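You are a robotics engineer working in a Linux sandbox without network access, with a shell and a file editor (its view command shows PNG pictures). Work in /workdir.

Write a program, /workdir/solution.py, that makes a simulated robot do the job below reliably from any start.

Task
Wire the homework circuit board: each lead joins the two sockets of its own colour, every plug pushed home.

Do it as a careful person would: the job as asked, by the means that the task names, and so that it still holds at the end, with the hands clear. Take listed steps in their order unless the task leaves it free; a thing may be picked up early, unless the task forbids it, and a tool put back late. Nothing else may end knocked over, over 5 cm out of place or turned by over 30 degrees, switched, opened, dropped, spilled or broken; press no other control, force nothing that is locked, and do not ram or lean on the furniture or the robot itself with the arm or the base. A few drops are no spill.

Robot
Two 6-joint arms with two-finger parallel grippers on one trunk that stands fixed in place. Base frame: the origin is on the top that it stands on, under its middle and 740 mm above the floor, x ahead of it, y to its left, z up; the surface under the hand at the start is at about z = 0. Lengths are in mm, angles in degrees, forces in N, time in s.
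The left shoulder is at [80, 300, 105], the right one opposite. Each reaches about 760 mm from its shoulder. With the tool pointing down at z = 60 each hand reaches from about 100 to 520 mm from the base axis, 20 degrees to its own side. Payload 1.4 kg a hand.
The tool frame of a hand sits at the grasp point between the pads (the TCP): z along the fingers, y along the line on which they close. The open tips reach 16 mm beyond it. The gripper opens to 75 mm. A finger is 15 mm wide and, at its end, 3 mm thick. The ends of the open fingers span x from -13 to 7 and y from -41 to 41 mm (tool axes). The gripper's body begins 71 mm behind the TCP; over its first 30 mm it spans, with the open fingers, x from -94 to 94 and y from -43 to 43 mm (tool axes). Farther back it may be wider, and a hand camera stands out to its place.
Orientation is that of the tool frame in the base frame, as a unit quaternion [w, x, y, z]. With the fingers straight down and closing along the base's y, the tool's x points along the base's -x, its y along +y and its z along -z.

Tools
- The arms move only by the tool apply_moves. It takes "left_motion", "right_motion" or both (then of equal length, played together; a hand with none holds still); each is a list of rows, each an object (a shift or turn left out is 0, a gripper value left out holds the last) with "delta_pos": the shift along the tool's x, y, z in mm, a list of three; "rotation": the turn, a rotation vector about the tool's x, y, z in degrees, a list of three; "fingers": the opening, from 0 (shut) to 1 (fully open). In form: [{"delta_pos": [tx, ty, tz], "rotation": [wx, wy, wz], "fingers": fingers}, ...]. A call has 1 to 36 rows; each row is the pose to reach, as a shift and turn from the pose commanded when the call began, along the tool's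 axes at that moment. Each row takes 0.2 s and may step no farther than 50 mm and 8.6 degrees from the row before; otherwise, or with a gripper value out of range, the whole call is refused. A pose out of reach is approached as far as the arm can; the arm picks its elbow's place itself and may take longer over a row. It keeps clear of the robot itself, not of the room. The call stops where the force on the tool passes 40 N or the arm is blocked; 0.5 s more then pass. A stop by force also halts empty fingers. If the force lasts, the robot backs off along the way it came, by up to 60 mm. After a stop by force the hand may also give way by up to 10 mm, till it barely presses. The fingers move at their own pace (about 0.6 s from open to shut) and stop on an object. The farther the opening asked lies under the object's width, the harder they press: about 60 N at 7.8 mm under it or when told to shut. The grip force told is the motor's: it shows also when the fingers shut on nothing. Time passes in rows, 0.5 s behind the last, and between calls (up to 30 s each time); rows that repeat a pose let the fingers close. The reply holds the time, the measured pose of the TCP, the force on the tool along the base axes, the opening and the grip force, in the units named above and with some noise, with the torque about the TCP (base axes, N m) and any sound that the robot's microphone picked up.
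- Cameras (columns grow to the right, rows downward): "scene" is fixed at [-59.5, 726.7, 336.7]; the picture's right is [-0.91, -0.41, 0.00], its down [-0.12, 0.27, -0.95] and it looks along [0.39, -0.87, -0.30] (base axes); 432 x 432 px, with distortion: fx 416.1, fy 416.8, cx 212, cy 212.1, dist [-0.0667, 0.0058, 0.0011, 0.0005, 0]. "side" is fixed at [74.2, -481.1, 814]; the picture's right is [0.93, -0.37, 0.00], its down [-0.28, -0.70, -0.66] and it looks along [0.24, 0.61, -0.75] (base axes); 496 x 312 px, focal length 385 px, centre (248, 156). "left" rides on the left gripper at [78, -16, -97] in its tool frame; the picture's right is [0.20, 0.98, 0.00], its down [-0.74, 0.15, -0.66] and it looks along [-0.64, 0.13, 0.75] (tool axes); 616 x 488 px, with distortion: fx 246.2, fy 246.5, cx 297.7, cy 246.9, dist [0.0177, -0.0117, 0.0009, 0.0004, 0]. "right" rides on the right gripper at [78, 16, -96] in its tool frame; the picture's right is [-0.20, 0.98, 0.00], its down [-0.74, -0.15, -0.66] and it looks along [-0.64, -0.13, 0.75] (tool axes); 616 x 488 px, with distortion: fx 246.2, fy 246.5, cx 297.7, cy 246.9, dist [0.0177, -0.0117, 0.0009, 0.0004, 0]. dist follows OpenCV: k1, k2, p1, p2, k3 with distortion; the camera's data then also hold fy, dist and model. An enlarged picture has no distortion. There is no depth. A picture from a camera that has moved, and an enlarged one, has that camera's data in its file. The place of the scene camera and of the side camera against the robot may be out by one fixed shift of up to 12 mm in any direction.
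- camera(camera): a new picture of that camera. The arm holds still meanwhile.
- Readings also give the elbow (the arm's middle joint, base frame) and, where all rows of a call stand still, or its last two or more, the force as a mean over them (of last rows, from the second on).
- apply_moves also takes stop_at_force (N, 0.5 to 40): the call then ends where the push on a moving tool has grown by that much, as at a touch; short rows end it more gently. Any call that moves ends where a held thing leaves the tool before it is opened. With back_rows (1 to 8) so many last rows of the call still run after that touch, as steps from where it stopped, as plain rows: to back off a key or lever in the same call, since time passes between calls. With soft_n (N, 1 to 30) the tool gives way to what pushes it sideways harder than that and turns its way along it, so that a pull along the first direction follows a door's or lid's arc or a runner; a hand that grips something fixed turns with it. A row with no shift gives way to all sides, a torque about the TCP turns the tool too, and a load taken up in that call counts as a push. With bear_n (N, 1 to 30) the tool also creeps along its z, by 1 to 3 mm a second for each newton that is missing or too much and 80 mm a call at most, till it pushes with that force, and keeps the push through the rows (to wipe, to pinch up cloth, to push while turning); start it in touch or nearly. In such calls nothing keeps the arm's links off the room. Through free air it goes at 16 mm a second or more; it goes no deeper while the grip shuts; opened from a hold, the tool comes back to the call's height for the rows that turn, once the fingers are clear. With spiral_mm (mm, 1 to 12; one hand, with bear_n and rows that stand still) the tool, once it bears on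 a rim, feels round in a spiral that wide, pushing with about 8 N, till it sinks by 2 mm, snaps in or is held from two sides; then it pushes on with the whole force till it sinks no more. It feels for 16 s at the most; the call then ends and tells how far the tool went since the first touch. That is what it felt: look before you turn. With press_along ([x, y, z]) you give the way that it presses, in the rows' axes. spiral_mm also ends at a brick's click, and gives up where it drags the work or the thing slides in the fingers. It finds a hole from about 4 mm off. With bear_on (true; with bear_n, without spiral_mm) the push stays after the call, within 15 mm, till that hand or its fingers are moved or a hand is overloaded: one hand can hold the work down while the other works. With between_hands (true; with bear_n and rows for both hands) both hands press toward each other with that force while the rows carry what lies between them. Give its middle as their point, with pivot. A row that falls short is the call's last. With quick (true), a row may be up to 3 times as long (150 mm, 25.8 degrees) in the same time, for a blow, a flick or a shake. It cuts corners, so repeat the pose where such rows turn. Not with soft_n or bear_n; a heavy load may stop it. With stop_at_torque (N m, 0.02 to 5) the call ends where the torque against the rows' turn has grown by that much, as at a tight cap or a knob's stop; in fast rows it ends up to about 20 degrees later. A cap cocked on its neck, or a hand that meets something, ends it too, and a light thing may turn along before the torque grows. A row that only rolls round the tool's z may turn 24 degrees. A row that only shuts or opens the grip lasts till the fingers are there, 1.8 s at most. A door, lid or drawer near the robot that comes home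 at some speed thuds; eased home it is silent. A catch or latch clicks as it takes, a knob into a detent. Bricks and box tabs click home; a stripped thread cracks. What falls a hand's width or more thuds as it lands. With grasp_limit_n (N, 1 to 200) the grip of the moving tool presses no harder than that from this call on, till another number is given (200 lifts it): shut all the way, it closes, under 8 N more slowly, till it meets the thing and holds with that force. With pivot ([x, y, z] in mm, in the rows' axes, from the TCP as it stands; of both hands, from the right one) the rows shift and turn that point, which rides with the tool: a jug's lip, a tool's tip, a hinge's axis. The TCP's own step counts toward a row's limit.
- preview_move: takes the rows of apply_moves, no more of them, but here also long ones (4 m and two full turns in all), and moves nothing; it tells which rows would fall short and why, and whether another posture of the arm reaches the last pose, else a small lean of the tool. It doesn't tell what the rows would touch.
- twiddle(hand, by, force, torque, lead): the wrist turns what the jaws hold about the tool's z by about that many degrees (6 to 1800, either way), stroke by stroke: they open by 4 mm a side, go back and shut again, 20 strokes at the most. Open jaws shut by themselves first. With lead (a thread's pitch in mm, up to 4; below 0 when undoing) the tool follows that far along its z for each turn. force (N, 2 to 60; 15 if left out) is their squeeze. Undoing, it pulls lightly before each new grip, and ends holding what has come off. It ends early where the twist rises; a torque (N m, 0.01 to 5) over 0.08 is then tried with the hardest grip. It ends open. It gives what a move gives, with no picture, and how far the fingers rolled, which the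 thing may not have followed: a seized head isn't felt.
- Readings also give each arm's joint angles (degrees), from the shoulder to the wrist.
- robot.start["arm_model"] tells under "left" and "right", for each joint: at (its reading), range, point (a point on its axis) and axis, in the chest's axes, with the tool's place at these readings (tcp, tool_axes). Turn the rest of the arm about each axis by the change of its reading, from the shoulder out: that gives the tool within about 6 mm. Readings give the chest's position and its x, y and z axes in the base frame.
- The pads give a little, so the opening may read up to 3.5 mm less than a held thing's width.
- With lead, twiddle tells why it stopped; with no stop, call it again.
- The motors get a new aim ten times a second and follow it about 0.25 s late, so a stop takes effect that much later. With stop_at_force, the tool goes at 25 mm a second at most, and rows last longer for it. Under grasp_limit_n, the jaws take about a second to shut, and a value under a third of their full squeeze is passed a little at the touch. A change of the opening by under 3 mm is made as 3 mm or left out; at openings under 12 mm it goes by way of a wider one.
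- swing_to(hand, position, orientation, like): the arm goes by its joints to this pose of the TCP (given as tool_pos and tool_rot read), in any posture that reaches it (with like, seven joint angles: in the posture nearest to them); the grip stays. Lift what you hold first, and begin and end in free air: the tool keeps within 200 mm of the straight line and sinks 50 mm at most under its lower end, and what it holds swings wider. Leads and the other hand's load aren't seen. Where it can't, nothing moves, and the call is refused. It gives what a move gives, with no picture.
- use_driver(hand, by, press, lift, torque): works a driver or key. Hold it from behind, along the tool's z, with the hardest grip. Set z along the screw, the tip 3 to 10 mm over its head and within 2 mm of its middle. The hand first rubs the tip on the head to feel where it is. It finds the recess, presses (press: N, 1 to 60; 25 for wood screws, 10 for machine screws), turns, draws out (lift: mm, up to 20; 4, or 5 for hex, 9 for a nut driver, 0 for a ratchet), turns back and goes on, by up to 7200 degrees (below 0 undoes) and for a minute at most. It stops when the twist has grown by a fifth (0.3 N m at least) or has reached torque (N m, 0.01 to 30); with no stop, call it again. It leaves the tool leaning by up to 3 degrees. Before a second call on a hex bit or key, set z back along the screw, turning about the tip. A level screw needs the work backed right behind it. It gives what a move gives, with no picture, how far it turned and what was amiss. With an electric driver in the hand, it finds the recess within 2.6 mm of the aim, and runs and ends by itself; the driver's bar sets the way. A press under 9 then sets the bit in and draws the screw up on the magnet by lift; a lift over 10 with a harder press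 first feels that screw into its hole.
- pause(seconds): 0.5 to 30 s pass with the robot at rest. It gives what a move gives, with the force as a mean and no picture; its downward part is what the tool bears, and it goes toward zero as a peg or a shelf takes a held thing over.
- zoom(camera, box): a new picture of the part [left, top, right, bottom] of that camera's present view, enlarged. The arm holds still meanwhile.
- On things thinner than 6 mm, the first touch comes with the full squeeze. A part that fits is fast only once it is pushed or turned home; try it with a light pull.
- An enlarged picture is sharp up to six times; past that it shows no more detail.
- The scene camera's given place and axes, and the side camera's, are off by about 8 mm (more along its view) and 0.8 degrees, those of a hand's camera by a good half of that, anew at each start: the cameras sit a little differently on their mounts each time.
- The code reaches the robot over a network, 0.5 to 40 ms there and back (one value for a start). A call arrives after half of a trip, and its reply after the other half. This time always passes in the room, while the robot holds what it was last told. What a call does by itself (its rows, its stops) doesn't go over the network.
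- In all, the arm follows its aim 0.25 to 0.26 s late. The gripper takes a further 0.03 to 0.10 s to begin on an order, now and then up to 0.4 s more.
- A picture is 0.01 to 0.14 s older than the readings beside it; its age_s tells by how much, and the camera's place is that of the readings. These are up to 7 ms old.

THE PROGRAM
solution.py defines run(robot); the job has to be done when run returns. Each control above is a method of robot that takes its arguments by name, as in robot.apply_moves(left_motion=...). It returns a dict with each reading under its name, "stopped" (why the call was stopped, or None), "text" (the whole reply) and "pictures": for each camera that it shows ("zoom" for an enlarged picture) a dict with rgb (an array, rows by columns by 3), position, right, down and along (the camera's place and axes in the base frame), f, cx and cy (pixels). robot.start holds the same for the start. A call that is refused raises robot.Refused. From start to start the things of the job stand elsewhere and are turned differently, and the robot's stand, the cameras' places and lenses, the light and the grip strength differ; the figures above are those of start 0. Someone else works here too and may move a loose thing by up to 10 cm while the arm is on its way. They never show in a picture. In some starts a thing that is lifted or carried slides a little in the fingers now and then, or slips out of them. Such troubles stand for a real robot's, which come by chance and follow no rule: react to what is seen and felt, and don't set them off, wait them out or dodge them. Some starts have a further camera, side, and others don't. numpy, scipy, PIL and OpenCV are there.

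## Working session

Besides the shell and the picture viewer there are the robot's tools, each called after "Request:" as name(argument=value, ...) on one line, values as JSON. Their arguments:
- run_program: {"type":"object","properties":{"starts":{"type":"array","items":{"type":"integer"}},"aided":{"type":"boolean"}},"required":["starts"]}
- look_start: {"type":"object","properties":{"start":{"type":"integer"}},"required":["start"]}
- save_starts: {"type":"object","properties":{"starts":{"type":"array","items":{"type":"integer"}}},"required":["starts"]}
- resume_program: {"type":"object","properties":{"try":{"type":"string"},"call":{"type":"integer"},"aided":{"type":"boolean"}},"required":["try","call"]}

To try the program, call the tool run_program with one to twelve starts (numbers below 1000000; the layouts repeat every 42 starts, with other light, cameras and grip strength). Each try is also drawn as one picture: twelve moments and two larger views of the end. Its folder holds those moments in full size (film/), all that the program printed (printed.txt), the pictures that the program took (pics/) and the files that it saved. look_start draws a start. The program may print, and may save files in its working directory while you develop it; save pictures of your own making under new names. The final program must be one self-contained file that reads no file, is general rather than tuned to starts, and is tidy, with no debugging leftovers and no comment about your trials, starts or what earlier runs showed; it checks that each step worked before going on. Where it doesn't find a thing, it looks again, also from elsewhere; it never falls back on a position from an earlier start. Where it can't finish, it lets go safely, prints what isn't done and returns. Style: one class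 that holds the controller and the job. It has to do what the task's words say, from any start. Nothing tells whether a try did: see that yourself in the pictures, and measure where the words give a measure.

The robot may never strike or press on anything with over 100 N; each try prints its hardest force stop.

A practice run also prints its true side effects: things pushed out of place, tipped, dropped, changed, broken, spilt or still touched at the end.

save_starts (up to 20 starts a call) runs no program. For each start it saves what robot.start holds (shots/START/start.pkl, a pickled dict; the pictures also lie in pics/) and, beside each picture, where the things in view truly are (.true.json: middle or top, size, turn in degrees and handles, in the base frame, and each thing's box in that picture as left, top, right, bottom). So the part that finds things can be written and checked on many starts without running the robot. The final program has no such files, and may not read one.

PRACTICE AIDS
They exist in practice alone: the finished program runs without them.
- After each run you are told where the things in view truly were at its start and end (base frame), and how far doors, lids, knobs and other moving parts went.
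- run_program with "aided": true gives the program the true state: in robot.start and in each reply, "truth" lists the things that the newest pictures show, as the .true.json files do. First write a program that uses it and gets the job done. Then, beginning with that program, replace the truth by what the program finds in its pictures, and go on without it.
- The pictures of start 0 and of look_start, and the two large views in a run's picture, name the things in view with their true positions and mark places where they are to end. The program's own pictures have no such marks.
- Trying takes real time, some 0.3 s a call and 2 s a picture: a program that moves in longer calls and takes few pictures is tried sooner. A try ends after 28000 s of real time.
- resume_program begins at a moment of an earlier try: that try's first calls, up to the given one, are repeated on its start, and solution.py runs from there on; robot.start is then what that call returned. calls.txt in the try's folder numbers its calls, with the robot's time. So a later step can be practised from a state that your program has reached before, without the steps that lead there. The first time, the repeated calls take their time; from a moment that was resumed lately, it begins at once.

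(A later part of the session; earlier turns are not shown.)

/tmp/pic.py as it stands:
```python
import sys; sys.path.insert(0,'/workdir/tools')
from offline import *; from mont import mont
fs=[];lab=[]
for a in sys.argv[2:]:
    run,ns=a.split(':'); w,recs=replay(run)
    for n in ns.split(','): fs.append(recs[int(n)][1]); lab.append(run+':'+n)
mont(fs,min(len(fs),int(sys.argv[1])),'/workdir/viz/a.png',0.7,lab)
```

```bash
cd /workdir; n=$(grep -n "snap False at 21" runs/066_start169/trace.txt | head -1 | cut -d: -f1); sed -n "$((n-22)),$((n+95))p" runs/066_start169/trace.txt | grep -E "push |holding|tip |pushed|TROUBLE|reply|CHECK" | cut -c1-130 | awk '!/CHECK/||c++%3==0'
```

```text
[362 507s]   push 5 roll 15.0 holder [20. 88. 36.] hd -60 tilt 60 force 32 cost 2.9
[371 520s]   holding [15.9 89.6 25.4] F [1.9, -1.2, 28.6] turn [0.6 1.5 0.1] 
[373 523s]   held change along -0.0 up 0.0 side -0.0 pitch 0.0 tip 0.0 looks 3
[376 524s]   held change along -0.0 up 0.0 side -0.0 pitch 0.0 tip 0.0 looks 4
[379 527s]     tip touch [-3.2  1.5  8.6] axis [ 0.5 -0.9] F [-6. -1. -0.] lag 21
[380 532s]     tip feel_ [-0.1  1.8  5.1] axis [ 0.6 -0.3] F [-4. -1.  0.] lag 21
[381 537s]     tip feel_ [5.8 0.6 0.5] axis [-0.2  0.4] F [-3. -1. -0.] lag 16
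[382 541s]     tip push_ [14.5  0.9  1.4] axis [ 0.2 -0.9] F [-9.  2. -0.] lag 54
[383 546s]     tip push_ [16.4  0.8  1.8] axis [ 0.2 -0.7] F [-13.  -1.  -2.] lag 75
[384 550s]     tip push_ [17.8  0.6  2.4] axis [-0.3 -0.3] F [-15.   5.   1.] lag 86
[385 554s]     tip push_ [18.6  0.7  2.2] axis [-0.1 -0.3] F [-16.   2.  -1.] lag 97
[386 558s]     tip push_ [23.6 -0.4  2.7] axis [-0.5  0.3] F [-17.   3.  -2.] lag 104
[387 562s]     tip push_ [31.5 -2.3  4.2] axis [-0.9  1.8] F [-17.  -1.  -2.] lag 108
[390 566s]   held change along -0.0 up 0.0 side -0.0 pitch 0.0 tip 0.0 looks 5
[391 566s]     tip push_ [10.4  0.1  3.3] axis [-2.3  1. ] F [ 0.  5. -1.] lag 1
[391 566s]    pushed True snap False at 21 N grip 57.3
[411 592s] CHECK 5 gap 2.8 fit 208 rim 14 true gap 2.9 board [426.5 127.1] -14.0
[429 608s]   held change along -3.6 up 1.8 side 0.3 pitch 0.5 tip 4.1 looks 1
[438 621s]   holding [  29.  -155.4   28. ] F [1.8, 1.1, 28.6] turn [-1.  -0.4 -1.1] 
[438 621s]     tip push_ [11.9 -0.3  1.7] axis [-0.   0.9] F [ 1. -2.  1.] lag 2
[440 627s]     tip push_ [14.9  1.6  2.5] axis [-0.  -0.2] F [-11.   1.   2.] lag 67
[441 631s]     tip push_ [16.6  2.   3.1] axis [0.2 0.1] F [-15.   1.   2.] lag 95
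[442 635s]     tip push_ [17.   2.2  3.5] axis [0.4 0.4] F [-17.   1.   2.] lag 110
[443 640s]     tip push_ [17.7  2.5  3.6] axis [0.3 0.2] F [-16.   0.   1.] lag 124
[444 640s]     reply None {'heard': 'snap'}
[444 644s]     tip push_ [18.8  2.4  3.3] axis [0.5 0.5] F [-23.   3.   1.] lag 139
[447 652s]     tip push_ [13.8 -0.9  0.4] axis [-0.4 -0.2] F [-1.  0.  3.] lag 1
[447 652s]    pushed True snap True at 20 N grip 57.4
[459 668s] CHECK 5 gap 2.8 fit 212 rim 15 true gap 3.1 board [427.5 126.1] -14.0
[480 686s]   held change along -2.6 up 1.7 side 0.2 pitch 0.8 tip 3.4 looks 1
[489 700s]   holding [  20.5 -156.7   28. ] F [2.4, 1.4, 29.6] turn [-1.   0.1  0.1] 
[489 700s]     tip push_ [11.4 -0.6  1.6] axis [-0.2  1.1] F [-1. -2.  0.] lag 1
[491 705s]     tip push_ [14.5  1.6  2.7] axis [0.1 0.2] F [-12.  -0.   1.] lag 68
[492 710s]     tip push_ [16.   1.5  3.3] axis [0.3 0. ] F [-11.   0.   2.] lag 96
[493 714s]     tip push_ [17.   2.1  3.7] axis [0.2 0.8] F [-16.   2.   0.] lag 110
[494 718s]     tip push_ [17.5  2.3  3.9] axis [0.4 0.6] F [-17.   1.  -0.] lag 124
[495 722s]     tip push_ [18.   2.4  3.9] axis [0.2 0.3] F [-16.   1.  -0.] lag 139
[496 726s]     tip push_ [18.8  2.5  4.1] axis [0.6 1.2] F [-21.   0.   0.] lag 153
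[497 730s]     tip push_ [19.5  2.6  4.4] axis [0.7 1. ] F [-21.   0.   0.] lag 167
[500 734s]   held change along -0.0 up 0.1 side -0.0 pitch 0.2 tip 0.2 looks 2
[501 734s]     tip push_ [11.8 -1.3  1.2] axis [-0.6  0.3] F [ 5. -1.  2.] lag 2
[501 734s]    pushed True snap False at 23 N grip 57.0
[513 752s] CHECK 5 gap 3.0 fit 209 rim 15 true gap 1.9 board [427.5 126.1] -14.0
[534 770s]   held change along -1.0 up 3.1 side 0.3 pitch 1.0 tip 3.8 looks 1
[543 783s]   holding [  27.7 -156.7   28. ] F [-0.6, 0.4, 27.9] turn [-1.3  0.1 -0.8] 
[543 783s]     tip push_ [11.9  0.2  1.2] axis [0.2 0.6] F [ 0. -1.  1.] lag 2
[544 788s]     tip push_ [14.5  1.8  2.1] axis [-0.  -0.5] F [-10.   1.   2.] lag 67
[545 792s]     tip push_ [16.2  2.3  2.6] axis [ 0.2 -0.3] F [-14.   0.   2.] lag 95
[546 796s]     tip push_ [17.1  2.4  3. ] axis [0.2 0.1] F [-16.   1.   1.] lag 110
[547 801s]     tip push_ [17.8  2.5  3.2] axis [ 0.3 -0.3] F [-15.   0.   1.] lag 124
[548 805s]     tip push_ [18.8  2.8  3.5] axis [0.5 0.2] F [-17.   0.   2.] lag 138
[549 809s]     tip push_ [19.3  3.2  3.8] axis [0.5 0.7] F [-22.   0.   2.] lag 152
[550 813s]     tip push_ [20.2  3.3  4. ] axis [0.6 0.7] F [-23.   1.  -0.] lag 166
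[551 817s]     tip push_ [20.4  3.3  3.8] axis [0.5 0.8] F [-25.   2.   2.] lag 166
[554 821s]   held change along -0.0 up 0.1 side -0.0 pitch 0.6 tip 0.5 looks 2
[555 821s]     tip push_ [12.2 -0.1  0.7] axis [-0.1 -0.8] F [-2.  0.  1.] lag 1
[555 821s]    pushed True snap False at 23 N grip 56.1
[567 838s] CHECK 5 gap 2.8 fit 215 rim 15 true gap 2.9 board [429.5 126.1] -14.0
```

```bash
cd /workdir; python /tmp/pic.py 3 066_start169:390,411,459,500,554,567
```

```text
(no output)
```

View /workdir/viz/a.png

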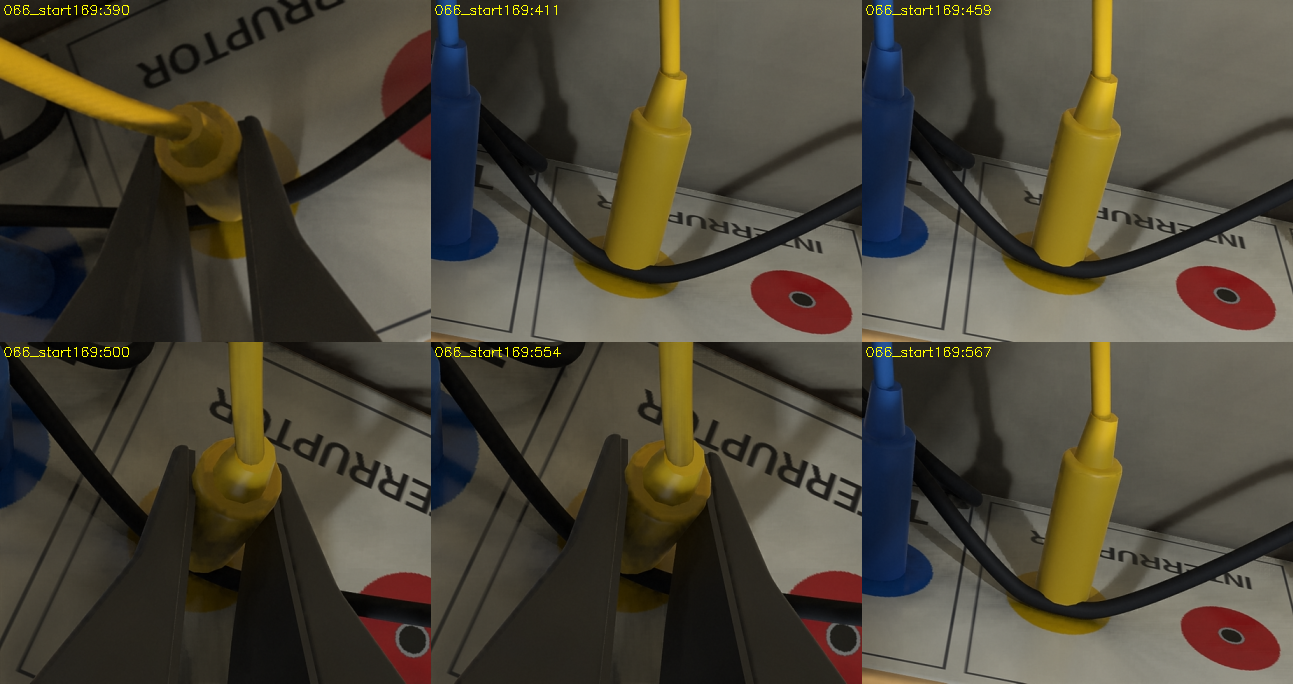

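```bash
cd /workdir; a=$(grep -m1 "CHECK 2 gap 2" runs/065_start163/trace.txt | sed 's/\[\([0-9]*\) .*/\1/'); b=$(grep -m1 "CHECK 0 gap 3" runs/066_start178/trace.txt | sed 's/\[\([0-9]*\) .*/\1/'); a0=$(grep -m1 "push 2 roll" runs/065_start163/trace.txt | sed 's/\[\([0-9]*\) .*/\1/'); b0=$(grep -m1 "push 0 roll" runs/066_start178/trace.txt | sed 's/\[\([0-9]*\) .*/\1/'); python /tmp/pic.py 3 066_start169:362,374 065_start163:$a0,$a 066_start178:$b0,$b
```

```text
(no output)
```

View /workdir/viz/a.png

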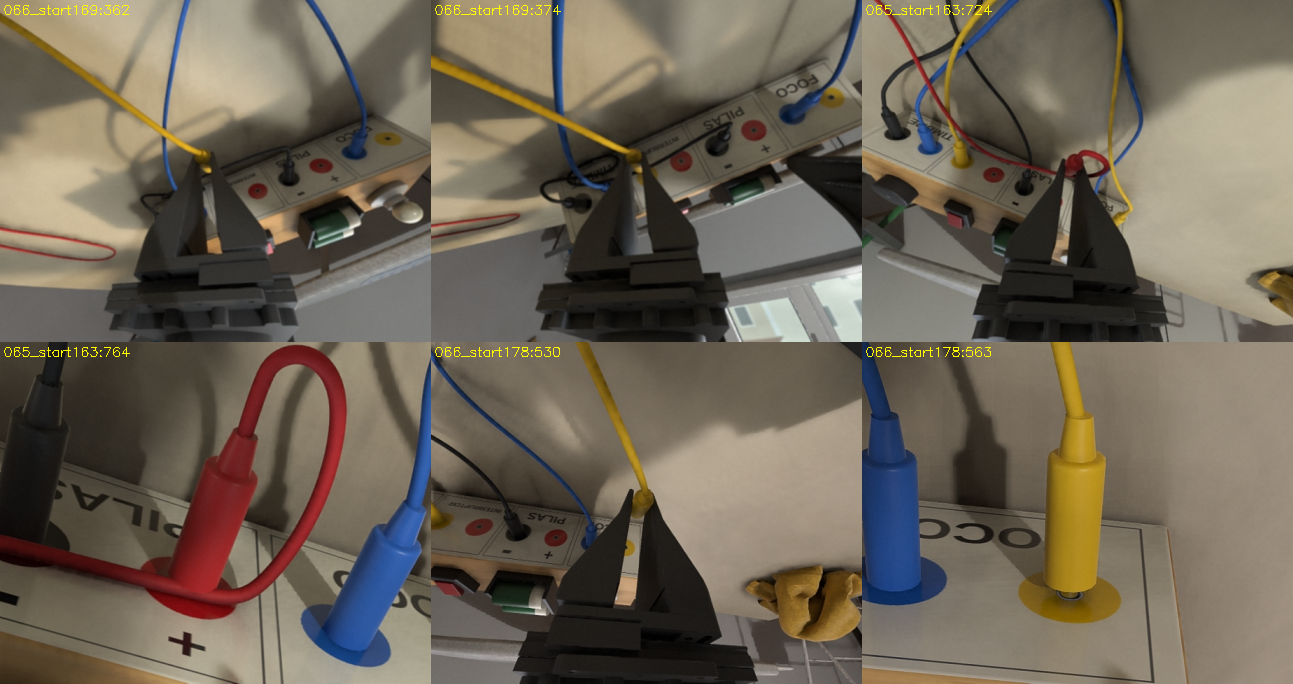

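```bash
cd /workdir && ls && cmp solution.py runs/job_062.py && echo same062; cmp job.py runs/job_066.py && echo same066; wc -l src/*.py; ls runs | tail -30
```

```text
__pycache__
job.py
pics
runs
shots
solution.py
src
start0
tools
viz
same062
same066
    94 src/00_head.py
   180 src/10_geom.py
   242 src/20_motion.py
    89 src/30_camera.py
   224 src/40_panel.py
   173 src/50_plugs.py
    96 src/55_close.py
   122 src/60_find.py
   219 src/70_plan.py
   304 src/80_handle.py
   209 src/90_job.py
  1952 total
062_start137
062_start140
062_start144
062_start148
062_start152
062_start157
062_start160
062_start163
062_start164
064_start148
065_start129
065_start133
065_start148
065_start157
065_start163
065_start37
066_start129
066_start163
066_start169
066_start178
066_start192
066_start196
066_start199
066_start202
066_start204
066_start205
job_018.py
job_044.py
job_062.py
job_066.py
```

```bash
cd /workdir && cat src/00_head.py src/90_job.py; cat tools/tracer.py tools/stub.py tools/ed.py; cat /tmp/pic.py
```

```text
"""Wires the homework circuit board: every banana plug goes into a socket of its own colour.

The program calibrates both arms against the printed panel, finds the plugs with the hand
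cameras, lays awkward ones down afresh, and pushes each one home under visual guidance.

Frames: all planning is done in the true base frame (mm, degrees). The panel frame has its
origin in the middle of the socket row, x into the board, y to the left and z up. A plug is
described by the middle of its barrel and the unit vector toward its pin.
"""
from types import SimpleNamespace

import cv2
import numpy as np
from scipy.spatial.transform import Rotation


class BoardWirer:
    """The controller of both arms and the wiring job."""

    HANDS = ("left", "right")
    JOINTS = [0, 1, 3, 4, 5, 6]          # the six real joints among the seven that are read
    UP = np.array([0.0, 0.0, 1.0])

    # The panel, from left to right.
    SOCKET_COLOURS = ("yellow", "blue", "red", "black", "red", "yellow", "blue", "black")
    PITCH, DISC_RADIUS, SOCKET_HEIGHT = 41.0, 12.1, 44.0
    FRAME_LINES = (32.2, -37.9)
    SOCKETS = np.outer(3.5 - np.arange(8), [0.0, PITCH, 0.0])
    PAINT = {"yellow": (190, 150, 25), "blue": (50, 90, 165), "red": (170, 35, 35),
             "black": (50, 48, 45), "panel": (175, 172, 160)}

    # The board and what stands on it as boxes in the panel frame, and bare places on its top.
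    BODY = ((0, -170, -80), (100, 170, 37))
    FITTINGS = [((30, 101, 0), (74, 145, 47)), ((39, 110, 0), (65, 136, 81)), ((24, 13, 0), (80, 69, 70)),
                ((30, -57, 0), (74, -25, 55)), ((31, -144, 0), (73, -102, 55))]
    BARE_SPOTS = np.array([(x, y, 36.0) for x, y in ((20, 154), (32, 156), (16, 123), (20, 88), (34, 86), (20, -8),
                                                     (34, -7), (22, -79), (36, -79), (16, -123), (20, -154),
                                                     (32, -156))])

    # A plug along its axis, from the middle of the barrel.
    RADIUS, FRONT, REAR, TIP = 6.0, 14.0, -14.0, 30.0
    CORD_LENGTH, CORD_WIDTH = 400.0, 3.5
    CELL = 1.5                           # of the map of the table

    # The hand, in tool axes.
    FINGER_OUTLINE = np.array([(-29.2, 0, -14), (-6.5, 0, 16), (6, 0, 16),
                               (6, 2.3, 16), (6, 7.2, -10.5), (6, 11.9, -22)])
    FULL_OPENING = 75.0
    STIFFNESS = np.array([80.0, 80.0, 80.0, 10.0, 10.0, 10.0])     # of the joints, N m per radian

    # The job.
    FEEL_FORCE, HOLD_FORCE, PUSH_FORCES = 3.5, 32.0, (9.0, *range(13, 30, 2))
    PUSH_TILT = 35.0                     # the fingers lean so far, to keep the hand off the board
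    HOME_GAP = 0.6                       # a barrel that is seen no farther off the panel is home
    LEEWAY = 14.0                        # a hand that trails its aim farther in free air is caught on something
    MOST_STEPS, MOST_STRIKES = 70, 16

    # Layout of the calibration state: one block for each hand, then the panel's x, y, z, yaw.
    BLOCK = 18
    SPREAD = [2.5] * 6 + [4.0, 4.0, 8.0] + [0.5] * 3 + [0.5] * 3 + [3.5, 3.0, 2.0]
    MID_POSTURE = np.array([0.0, 10.0, 100.0, 55.0, 90.0, 0.0])

    class Trouble(Exception):
        """A step did not work out."""

    def __init__(self, robot):
        self.robot = robot
        self.reading = robot.start
        self.chains = {hand: self.build_chain(hand) for hand in self.HANDS}
        self.mounts = {hand: self.read_mount(hand) for hand in self.HANDS}
        self.state = np.r_[np.zeros(2 * self.BLOCK + 2), self.SOCKET_HEIGHT, 0.0]
        self.cov = np.diag(np.r_[self.SPREAD, self.SPREAD, 200.0, 200.0, 1.0, 30.0] ** 2)
        self.outline = self.panel_outline()
        self.hull = self.hand_hull()
        self.table_grid = np.stack(np.meshgrid(np.arange(40, 600, self.CELL), np.arange(-345, 470, self.CELL), 0.0,
                                               indexing="ij"), -1)[:, :, 0]
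        self.aims = {hand: self.joints(hand) for hand in self.HANDS}
        self.board_known = False
        self.panel_seen = False          # whether the latest look for the panel showed it
        self.seated = set()
        self.hints = []                  # where loose plugs were last seen
        self.mess = np.zeros(self.table_grid.shape[:2], np.float32)
        self.held = None                 # the plug in a hand, in that hand's tool frame
        self.holder = None               # the hand that presses on the board
        self.leeway = {}                 # for the hands that have been among the leads
        self.clicked = False             # whether a plug was heard to go home
        self.gaps = {}                   # how far the plugs in the sockets were seen to stand off
        self.calibrated = set()
        self.failed_holds = {hand: np.zeros(len(self.BARE_SPOTS)) for hand in self.HANDS}
        self.repeats = [0] * len(self.SOCKETS)
        self.setbacks = dict.fromkeys(self.SOCKET_COLOURS, 0)        # failed steps with each lead
        self.strikes = dict.fromkeys(self.SOCKET_COLOURS, 0)         # those since its last good step
        self.dice = np.random.default_rng(0)

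    # ------------------------------------------------------------------ the job

    def wire(self, colour):
        """Puts one more plug of a colour into a socket, or lays it down so that this can be done next."""
        plugs = self.find_plugs(colour)
        self.confirm_board()
        grip = plugs and self.plan(list(filter(self.urgent, plugs)) or plugs)
        if not grip:
            # A plug that is nowhere on the table may lie on the board.
            places = [plug.centre for plug in plugs] + [self.socket(index) for index in self.free_sockets(colour)]
            if places and self.strikes[colour]:
                self.tug(colour, places[0])
            raise self.Trouble(f"no {colour} plug lay where a hand could take it")
        self.pick(grip)
        if grip.landing:
            self.lay_down(*grip.landing)
            return
        for _ in range(3):
            push = self.bring_to_socket()
            if self.hold_board(push):
                self.plug_in(push)
                self.leave_socket()
                return
            self.free_board()
        raise self.Trouble("the board cannot be held")

    def leave_socket(self):
        """Takes both hands off a plug that is in a socket, and looks at it."""
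        index = self.held.index
        self.set_jaws(self.held.hand, 24.0)
        self.seated.add(index)
        self.gaps.pop(index, None)
        self.free_board()
        self.let_go()
        self.check_sockets([index])

    def press_again(self, index):
        """Takes hold of a plug that stands off its socket, and pushes it home."""
        self.seated.discard(index)
        grips = [self.usual_grip(hand, self.SOCKET_COLOURS[index]) for hand in self.HANDS]
        plans = [(self.plan_push(grip, index, self.hold_options(self.other(grip.hand))), grip) for grip in grips]
        self.seated.add(index)
        if not any(push for push, _ in plans):
            raise self.Trouble(f"no hand can reach the plug in socket {index + 1}")
        push, grip = min((plan for plan in plans if plan[0]), key=lambda plan: plan[0].cost)
        hand, gap = grip.hand, self.gaps[index] + self.FRONT - self.TIP
        self.park(push.holder)
        pos, rot = self.socket_pose(grip, self.socket(index), gap, push.roll)
        self.travel(hand, pos + 30 * self.UP - 20 * self.panel()[1][:, 0], rot, lowest=100.0, opening=26.0)
        for rise in (14.0, 0.0, 0.0):
            socket, push.inward = self.locate_socket(hand, index)
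            self.move(hand, *self.socket_pose(grip, socket + rise * self.UP, gap, push.roll), stride=8.0)
        self.held, grip.index = grip, index
        self.pinch(hand)
        self.check_held()
        self.clamp(hand)
        self.see_held(grip)
        if self.hold_board(push):
            self.push_home(push, socket)
        self.leave_socket()

    def check_sockets(self, indices):
        """Looks how far the plugs in these sockets stand off the panel, from other sides where they are hidden."""
        for aside in (0.0, 45.0, -45.0):
            point = np.mean([self.socket(i) for i in indices], axis=0) + self.panel()[1] @ (-20, aside, 0)
            view = self.overlook(point, 140.0)
            fit = view and self.fit_panel(view, *self.panel())
            if not fit:
                self.confirm_board()
            for index in indices if fit else []:
                gap = self.standoff(view, fit, index)
                if gap is not None:
                    self.seated.add(index)
                    self.gaps[index] = min(gap, self.gaps.get(index, gap))
                elif fit.rims[index] >= 22:         # nothing hides the disc: the socket is empty
                    self.seated.discard(index)
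            indices = [index for index in indices if index in self.seated and self.gaps.get(index, 99) > self.HOME_GAP]
            if not indices:
                return

    def proud_plugs(self):
        return [index for index in sorted(self.seated) if self.gaps.get(index, 0.0) > self.HOME_GAP]

    def review(self):
        """Looks at all the sockets afresh. Gives whether nothing is left to be tried."""
        self.gaps = {}
        for indices in ([0, 1, 2], [3, 4], [5, 6, 7]):
            self.check_sockets(indices)
        return not (self.next_colour() or self.proud_plugs())

    def put_away(self, choosy):
        """Lays a plug that is still in a hand on the table, if choosy on a free place, or leaves it in its socket."""
        held = self.held
        if held is None:
            return
        if held.index is not None:
            self.leave_socket()
            return
        pos, rot = self.pose(held.hand)
        if self.width(held.hand) < self.CORD_WIDTH + 0.7:
            self.expect(held.colour, pos)
            self.let_go()
            return
        plug = SimpleNamespace(colour=held.colour, centre=pos + rot @ held.centre, axis=rot @ held.axis)
        flip = 0.0 if held.axis[0] < 0 else 180.0
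        tilt = np.clip(np.degrees(np.arctan(-held.axis[2] / held.axis[0])), -25.0, 42.0)
        grip = SimpleNamespace(hand=held.hand, plug=plug, flip=flip, tilt=tilt, ahead=self.lead_in_fingers(tilt),
                               cost=0.0, landing=None)
        if choosy and self.snagged(held.hand):
            grip.landing = self.beside(held.source)
        elif choosy:
            self.plan_landing(grip, self.landings(plug, self.plan_pushes(held.colour)))
        if not grip.landing:
            back = max(75 - self.box_distance((pos - self.panel()[0]) @ self.panel()[1], *self.BODY), 0)
            grip.landing = self.grip_pose(pos - back * self.panel()[1][:, 0], self.bearing(rot[:, 1]) - 90, tilt, 0.0)
        self.lay_down(*grip.landing)

    def shed(self, hand):
        """Draws an empty hand straight away from the sockets, so that a lead slides off its fingers."""
        self.park(self.other(hand))
        turn, tilt = self.combinations(range(-60, 61, 15), range(30, 66, 7))
        rot = self.attitude(self.state[-1] + turn, tilt)
        places = [self.panel()[0] - distance * rot[:, :, 2] for distance in (130.0, 250.0)]
        room = np.min([np.minimum(self.solve(hand, pos, rot)[1], self.clearance(pos, rot, self.FULL_OPENING) / 3)
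                       for pos in places], axis=0)
        best = np.argmax(np.minimum(room, 12) - tilt / 10 - np.abs(turn) / 30)
        for pos in places:
            self.travel(hand, pos[best], rot[best], opening=self.FULL_OPENING)

    def recover(self):
        """Leaves both hands empty and clear after a step that failed."""
        for choosy in (True, True, False, False):
            try:
                for hand in self.HANDS:
                    self.relax(hand)
                self.free_board()
                self.put_away(choosy)
                for hand in filter(self.snagged, self.HANDS):
                    self.shed(hand)
                return
            except self.Trouble as trouble:
                print(trouble)
        if self.held:
            self.set_jaws(self.held.hand, 24.0)
            self.held = None

    def next_colour(self):
        """Plugs at the panel's foot come first, then a lead that is half done; leads that gave much trouble wait."""
        def rank(colour):
            urgent = any(hint.colour == colour and self.urgent(hint) for hint in self.hints)
            return self.setbacks[colour] // 6, not urgent, len(self.free_sockets(colour))

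        # Red goes last: with its sockets closest together, its loop reaches farthest over the loose plugs.
        return min((colour for colour in ("black", "blue", "yellow", "red")
                    if self.free_sockets(colour) and self.strikes[colour] < self.MOST_STRIKES), key=rank, default=None)

    def prepare(self):
        """Calibrates the arms that are not calibrated yet, and takes a first look at the plugs."""
        for hand in self.HANDS if not self.board_known else []:
            if self.pose(hand)[0][2] < 170:
                self.leave_start(hand)
        for hand in self.HANDS[::-1]:
            if hand not in self.calibrated:
                self.park(self.other(hand))
                self.calibrate(hand)
                self.calibrated.add(hand)
        if not (self.hints or self.seated):
            self.survey_foot()

    def step(self):
        """Does the next piece of the job. Gives whether it is over."""
        self.prepare()
        self.confirm_board()
        colour, proud = self.next_colour(), self.proud_plugs()
        if proud and self.repeats[proud[0]] < 3:
            self.repeats[proud[0]] += 1
            self.press_again(proud[0])
        elif colour:
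            try:
                self.wire(colour)
                self.strikes[colour] = 0
            except self.Trouble:
                self.setbacks[colour] += 1
                self.strikes[colour] += 1
                raise
        else:
            return bool(proud) or self.review()
        return False

    def run(self):
        for _ in range(self.MOST_STEPS):
            try:
                if self.step():
                    break
            except self.Trouble as trouble:
                print(trouble)
                self.recover()
        for hand in self.HANDS * 2:
            try:
                self.park(hand)
            except self.Trouble as trouble:
                print(trouble)
        for index, colour in enumerate(self.SOCKET_COLOURS):
            if index not in self.seated or index in self.proud_plugs():
                print(f"Not done: the {colour} plug is not home in socket {index + 1} from the left.")


def run(robot):
    BoardWirer(robot).run()
"""verbose subclass for practice runs (not part of the final program)"""
import sys,time,traceback,pickle; sys.path.insert(0,'/workdir/tools')
from dev import *
class Trace(Dev):
    limit=None; troubles=0; patience=99
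    def __init__(s,robot):
        s.logf=open('trace.txt','w'); s.t0=time.time(); s.saved=[]; s.points={}; super().__init__(robot)
    def log(s,*a):
        print(f'[{s.ncall} {s.reading["time_s"]:.0f}s]',*a,file=s.logf); s.logf.flush()
    def st(s,h):
        r=s.reading; p,R=s.pose(h); return f'pos {p} w {r[h+"_width"]} F {r[h+"_ft_force"]} T {r[h+"_ft_torque"]}'
    def tp(s,colour,near):
        c=[(np.linalg.norm(b-near),b,s.bearing(d),t) for a,b,d,t in s.true_plugs() if a==colour]
        if not c: return ''
        c=min(c,key=lambda x:x[0]); return f'true {c[1]} {c[2]:.0f} tilt {c[3]}'
    def command(s,name,**k):
        r=super().command(name,**k)
        if name!='apply_moves': return r
        extra={a:b for a,b in r.items() if not a.startswith(('left_','right_','chest','text','pictures','truth','time','stopped','left joints','right joints','stops so','hardest'))}
        if r['stopped'] or extra: s.log('    reply',r['stopped'],extra)
        return r
    def snap(s,hand,box=None):
        v=super().snap(hand,box); v.n=s.ncall
        s.saved.append(dict(n=s.ncall,hand=hand,joints=v.joints,opening=v.opening,state=s.state.copy(),seated=set(s.seated),other=s.joints(s.other(hand)),
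                            held=s.held and (s.held.colour,s.held.centre.copy(),s.held.axis.copy()),truth=s.true_plugs(),board=s.true_panel()))
        return v
    def note_table(s,view):
        f=super().note_table(view); s.log('survey',view.hand,view.tool[0].round(),' '.join(f'{p.colour}({p.centre[0]:.0f},{p.centre[1]:.0f},{s.bearing(p.axis):.0f}|{p.score:.2f})' for p in f)); return f
    def inspect(s,view,hint):
        p=super().inspect(view,hint)
        s.log('  inspect',hint.colour,hint.centre[:2].round(),'->',p and f'{p.centre} {s.bearing(p.axis):.0f} score {p.score:.2f} sup {p.support:.2f}',s.tp(hint.colour,hint.centre)); return p
    def plan(s,plugs):
        g=super().plan(plugs)
        if not g: return g
        s.log('PLAN',g.plug.colour,g.plug.centre[:2].round(),g.hand,'flip',g.flip,'skew',g.skew,'roll',g.roll,'tilt',g.tilt,'ahead %.1f'%g.ahead,'open',g.opening,'cost %.1f'%g.cost,'land',g.landing and (g.landing[0].round(),round(s.bearing(g.landing[1][:,1])-90+g.flip))); return g
    def find_cord(s,colour,point):
        f=super().find_cord(colour,point); s.log('CORD',colour,point.round(),len(f),' '.join(f'({p.centre[0]:.0f},{p.centre[1]:.0f},{s.bearing(p.axis):.0f})' for p in f[:48:4])); return f
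    def beside(s,g,*a):
        l=super().beside(g,*a); s.log('  beside',g.hand,g.pose[0].round(),'tilt',g.tilt,'cost %.1f'%g.cost,'->',l and l[0].round()); return l
    def edge_score(s,*a):
        e=super().edge_score(*a); s._e=e.max(); return e
    def retrace(s,view,plug,reach):
        f=super().retrace(view,plug,reach)
        s.log('  low look' if reach<10 else '  HOVER retrace',f.centre,'%.0f'%s.bearing(f.axis),'edge %.2f'%s._e)
        return f
    def touch_down(s,hand,pos,rot):
        super().touch_down(hand,pos,rot); s.log('  touch',hand,'off',s.pose(hand)[0]-pos,'F',s.reading[hand+'_ft_force'])
    def pick(s,g):
        super().pick(g); s.log('  picked w',s.width(g.hand),s.reading[g.hand+'_finger_force'],'held',s.held.centre)
    def pinch(s,hand):
        s._j=[]; ok=super().pinch(hand); s.log('  shut',*s._j,ok); return ok
    def set_jaws(s,hand,opening,limit=200.0):
        w=super().set_jaws(hand,opening,limit)
        if limit<100: s._j.append(f"{w}/{s.reading[hand+'_finger_force']:.0f}")
        return w
    def lag(s,hand):
        l=super().lag(hand)
        if sys._getframe(1).f_code.co_name=='glide': s._lags.append(np.linalg.norm(l))
        return l
    def glide(s,hand,*a):
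        s._lags=[]
        try: super().glide(hand,*a)
        finally:
            if len(s._lags)>1 or max(s._lags,default=0)>9: s.log('  glide',hand,'lags',np.round(s._lags),'to',s.pose(hand)[0].round())
    def permitted(s,hand,pos,rot):
        n=s.ncall; ok=super().permitted(hand,pos,rot)
        if s.ncall>n: s.log('  preview',hand,pos.round(),'%.0f'%s.foot_gap(pos,rot),ok)
        return ok
    def see_held(s,g):
        c,a=g.centre.copy(),g.axis.copy(); f=super().see_held(g); up=np.cross([0,1,0],a)*-1
        s.log('  held change along %.1f up %.1f side %.1f pitch %.1f tip %.1f looks %d'%((g.centre-c)@a,(g.centre-c)@up,g.centre[1]-c[1],np.degrees(g.axis@up),f,len(g.edges))); s.saved[-1]['fit']=(g.centre.copy(),g.axis.copy()); return f
    def bring_to_socket(s):
        p=super().bring_to_socket(); s.log('  push',p.index,'roll',p.roll,'holder',s.BARE_SPOTS[p.spot],'hd %.0f'%(s.bearing(p.rot[:,1])-90),'tilt %.0f'%np.degrees(np.arccos(-p.rot[2,2])),'force %.0f'%p.force,'cost %.1f'%p.cost); return p
    def hold_board(s,p):
        ok=super().hold_board(p); o,A=s.panel(); P,R=s.pose(p.holder)
        s.log('  holding',(P+R@s.FINGER_OUTLINE[2]-o)@A,'F',s.reading[p.holder+'_ft_force'],'turn',s.turn_vector(R@p.rot.T),'' if ok else 'FAILED HOLD'); return ok
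    def locate_socket(s,hand,index):
        before=s.socket(index); k=super().locate_socket(hand,index); s.log('  socket moved',k[0]-before,'vs filtered',k[0]-s.socket(index),'lean',np.degrees(k[1]@s.panel()[1])[1:]); return k
    def offset(s,grip,socket):
        o=super().offset(grip,socket)
        if getattr(s,'_n',0)!=s.ncall:
            s._n=s.ncall; P,R=s.pose(grip.hand); A=s.panel()[1]; F=np.array(s.reading[grip.hand+'_ft_force'])@A
            s.log('    tip',sys._getframe(1).f_code.co_name[:5],o,'axis',np.degrees((R@grip.axis)@A)[1:],'F',F.round(),'lag %.0f'%np.linalg.norm(s.lag(grip.hand)))
        return o
    def pin_aims(s,push,places,force,*a):
        s.force=force; return super().pin_aims(push,places,force,*a)
    def push_home(s,push,hole):
        ok=super().push_home(push,hole); s.offset(s.held,hole); s.log('   pushed',ok,'snap',s.clicked,'at %.0f N'%s.force,'grip',s.reading[push.hand+'_finger_force']); return ok
    def standoff(s,view,fit,index):
        g=super().standoff(view,fit,index); tp=s.true_panel(); t=''
        if tp is not None:
            A=s.turn([0,0,tp[1]]); so=tp[0]+A@s.SOCKETS[index]
            c=[(b+4*d-so)@A for a,b,d,_ in s.true_plugs() if a==s.SOCKET_COLOURS[index]]
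            if c: t=f'true gap {-min(c,key=np.linalg.norm)[0]-10:.1f} board {tp[0][:2]} {tp[1]}'
        s.log('CHECK',index,'gap',g if g is None else round(g,1),'fit',fit and fit.support,'rim',fit and fit.rims[index],t); return g
    def step(s):
        if s.limit is not None and len(s.seated)>=s.limit or s.troubles>=s.patience: raise KeyboardInterrupt
        s.checkpoint()
        try: return super().step()
        except s.Trouble as t: s.log('TROUBLE',t); s.troubles+=1; raise
    def checkpoint(s):
        keep=('state','cov','aims','board_known','seated','mess','held','holder','setbacks','strikes','leeway','gaps','calibrated','failed_holds','repeats','mounts','chains')
        from types import SimpleNamespace
        import copy; d=copy.deepcopy({k:getattr(s,k) for k in keep}); d['hints']=[SimpleNamespace(colour=h.colour,centre=h.centre,score=h.score) for h in s.hints]
        d['start']={k:v for k,v in s.robot.start.items()} if s.ncall==0 else None; d['mess']=np.float16(s.mess)
        s.points[s.ncall]=d; s.log('STEP seated',sorted(s.seated))
    def go(s):
        try: s.run()
        except KeyboardInterrupt: pass
        except Exception: traceback.print_exc(file=sys.stdout); traceback.print_exc(file=s.logf)
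        print('seated',sorted(s.seated),'calls',s.ncall,'real %.0f s'%(time.time()-s.t0)); s.logf.close(); pickle.dump(s.saved,open('views.pkl','wb')); pickle.dump(s.points,open('points.pkl','wb'))

def resumed(robot,run,n,cls=None):
    """a Trace at the state that a traced run had at its STEP after call n"""
    pts=pickle.load(open(f'/workdir/runs/{run}/points.pkl','rb'))
    class R:
        start=pts[0]['start']; Refused=robot.Refused
        def __getattr__(w,name): return getattr(robot,name)
    s=(cls or Trace)(R()); s.reading=robot.start; s.points[0]=pts[0]
    s.__dict__.update({k:v for k,v in pts[n].items() if k!='start'}); s.mess=np.float32(s.mess); s.ncall=n
    return s

def fresh(robot,start,seated):
    """a new Trace in the middle of an untraced run: it calibrates anew"""
    st=pickle.load(open(f'/workdir/shots/{start}/start.pkl','rb'))
    class R:
        start=st; Refused=robot.Refused
        def __getattr__(w,name): return getattr(robot,name)
    s=Trace(R()); s.checkpoint(); s.reading=robot.start; s.aims={h:s.joints(h) for h in s.HANDS}; s.seated=set(seated)
    return s
import sys; sys.path.insert(0,'/workdir/tools')
from tracer import *
def run(robot):
    w=Trace(robot); w.patience=12; w.go()
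import glob
def sub(old,new):
    hits=[f for f in sorted(glob.glob('/workdir/src/*.py')) if old in open(f).read()]
    assert len(hits)==1,(hits,old)
    s=open(hits[0]).read(); assert s.count(old)==1,(s.count(old),old); open(hits[0],'w').write(s.replace(old,new))

import re
def method(name,new):
    for f in sorted(glob.glob('/workdir/src/*.py')):
        s=open(f).read(); m=re.search(r'^    def '+name+r'\(.*?(?=^    (?:def |@|# ---)|^def |\Z)',s,re.S|re.M)
        if m: open(f,'w').write(s[:m.start()]+(new.strip('\n')+'\n\n' if new.strip() else '')+s[m.end():]); return
    raise KeyError(name)
import sys; sys.path.insert(0,'/workdir/tools')
from offline import *; from mont import mont
fs=[];lab=[]
for a in sys.argv[2:]:
    run,ns=a.split(':'); w,recs=replay(run)
    for n in ns.split(','): fs.append(recs[int(n)][1]); lab.append(run+':'+n)
mont(fs,min(len(fs),int(sys.argv[1])),'/workdir/viz/a.png',0.7,lab)
```

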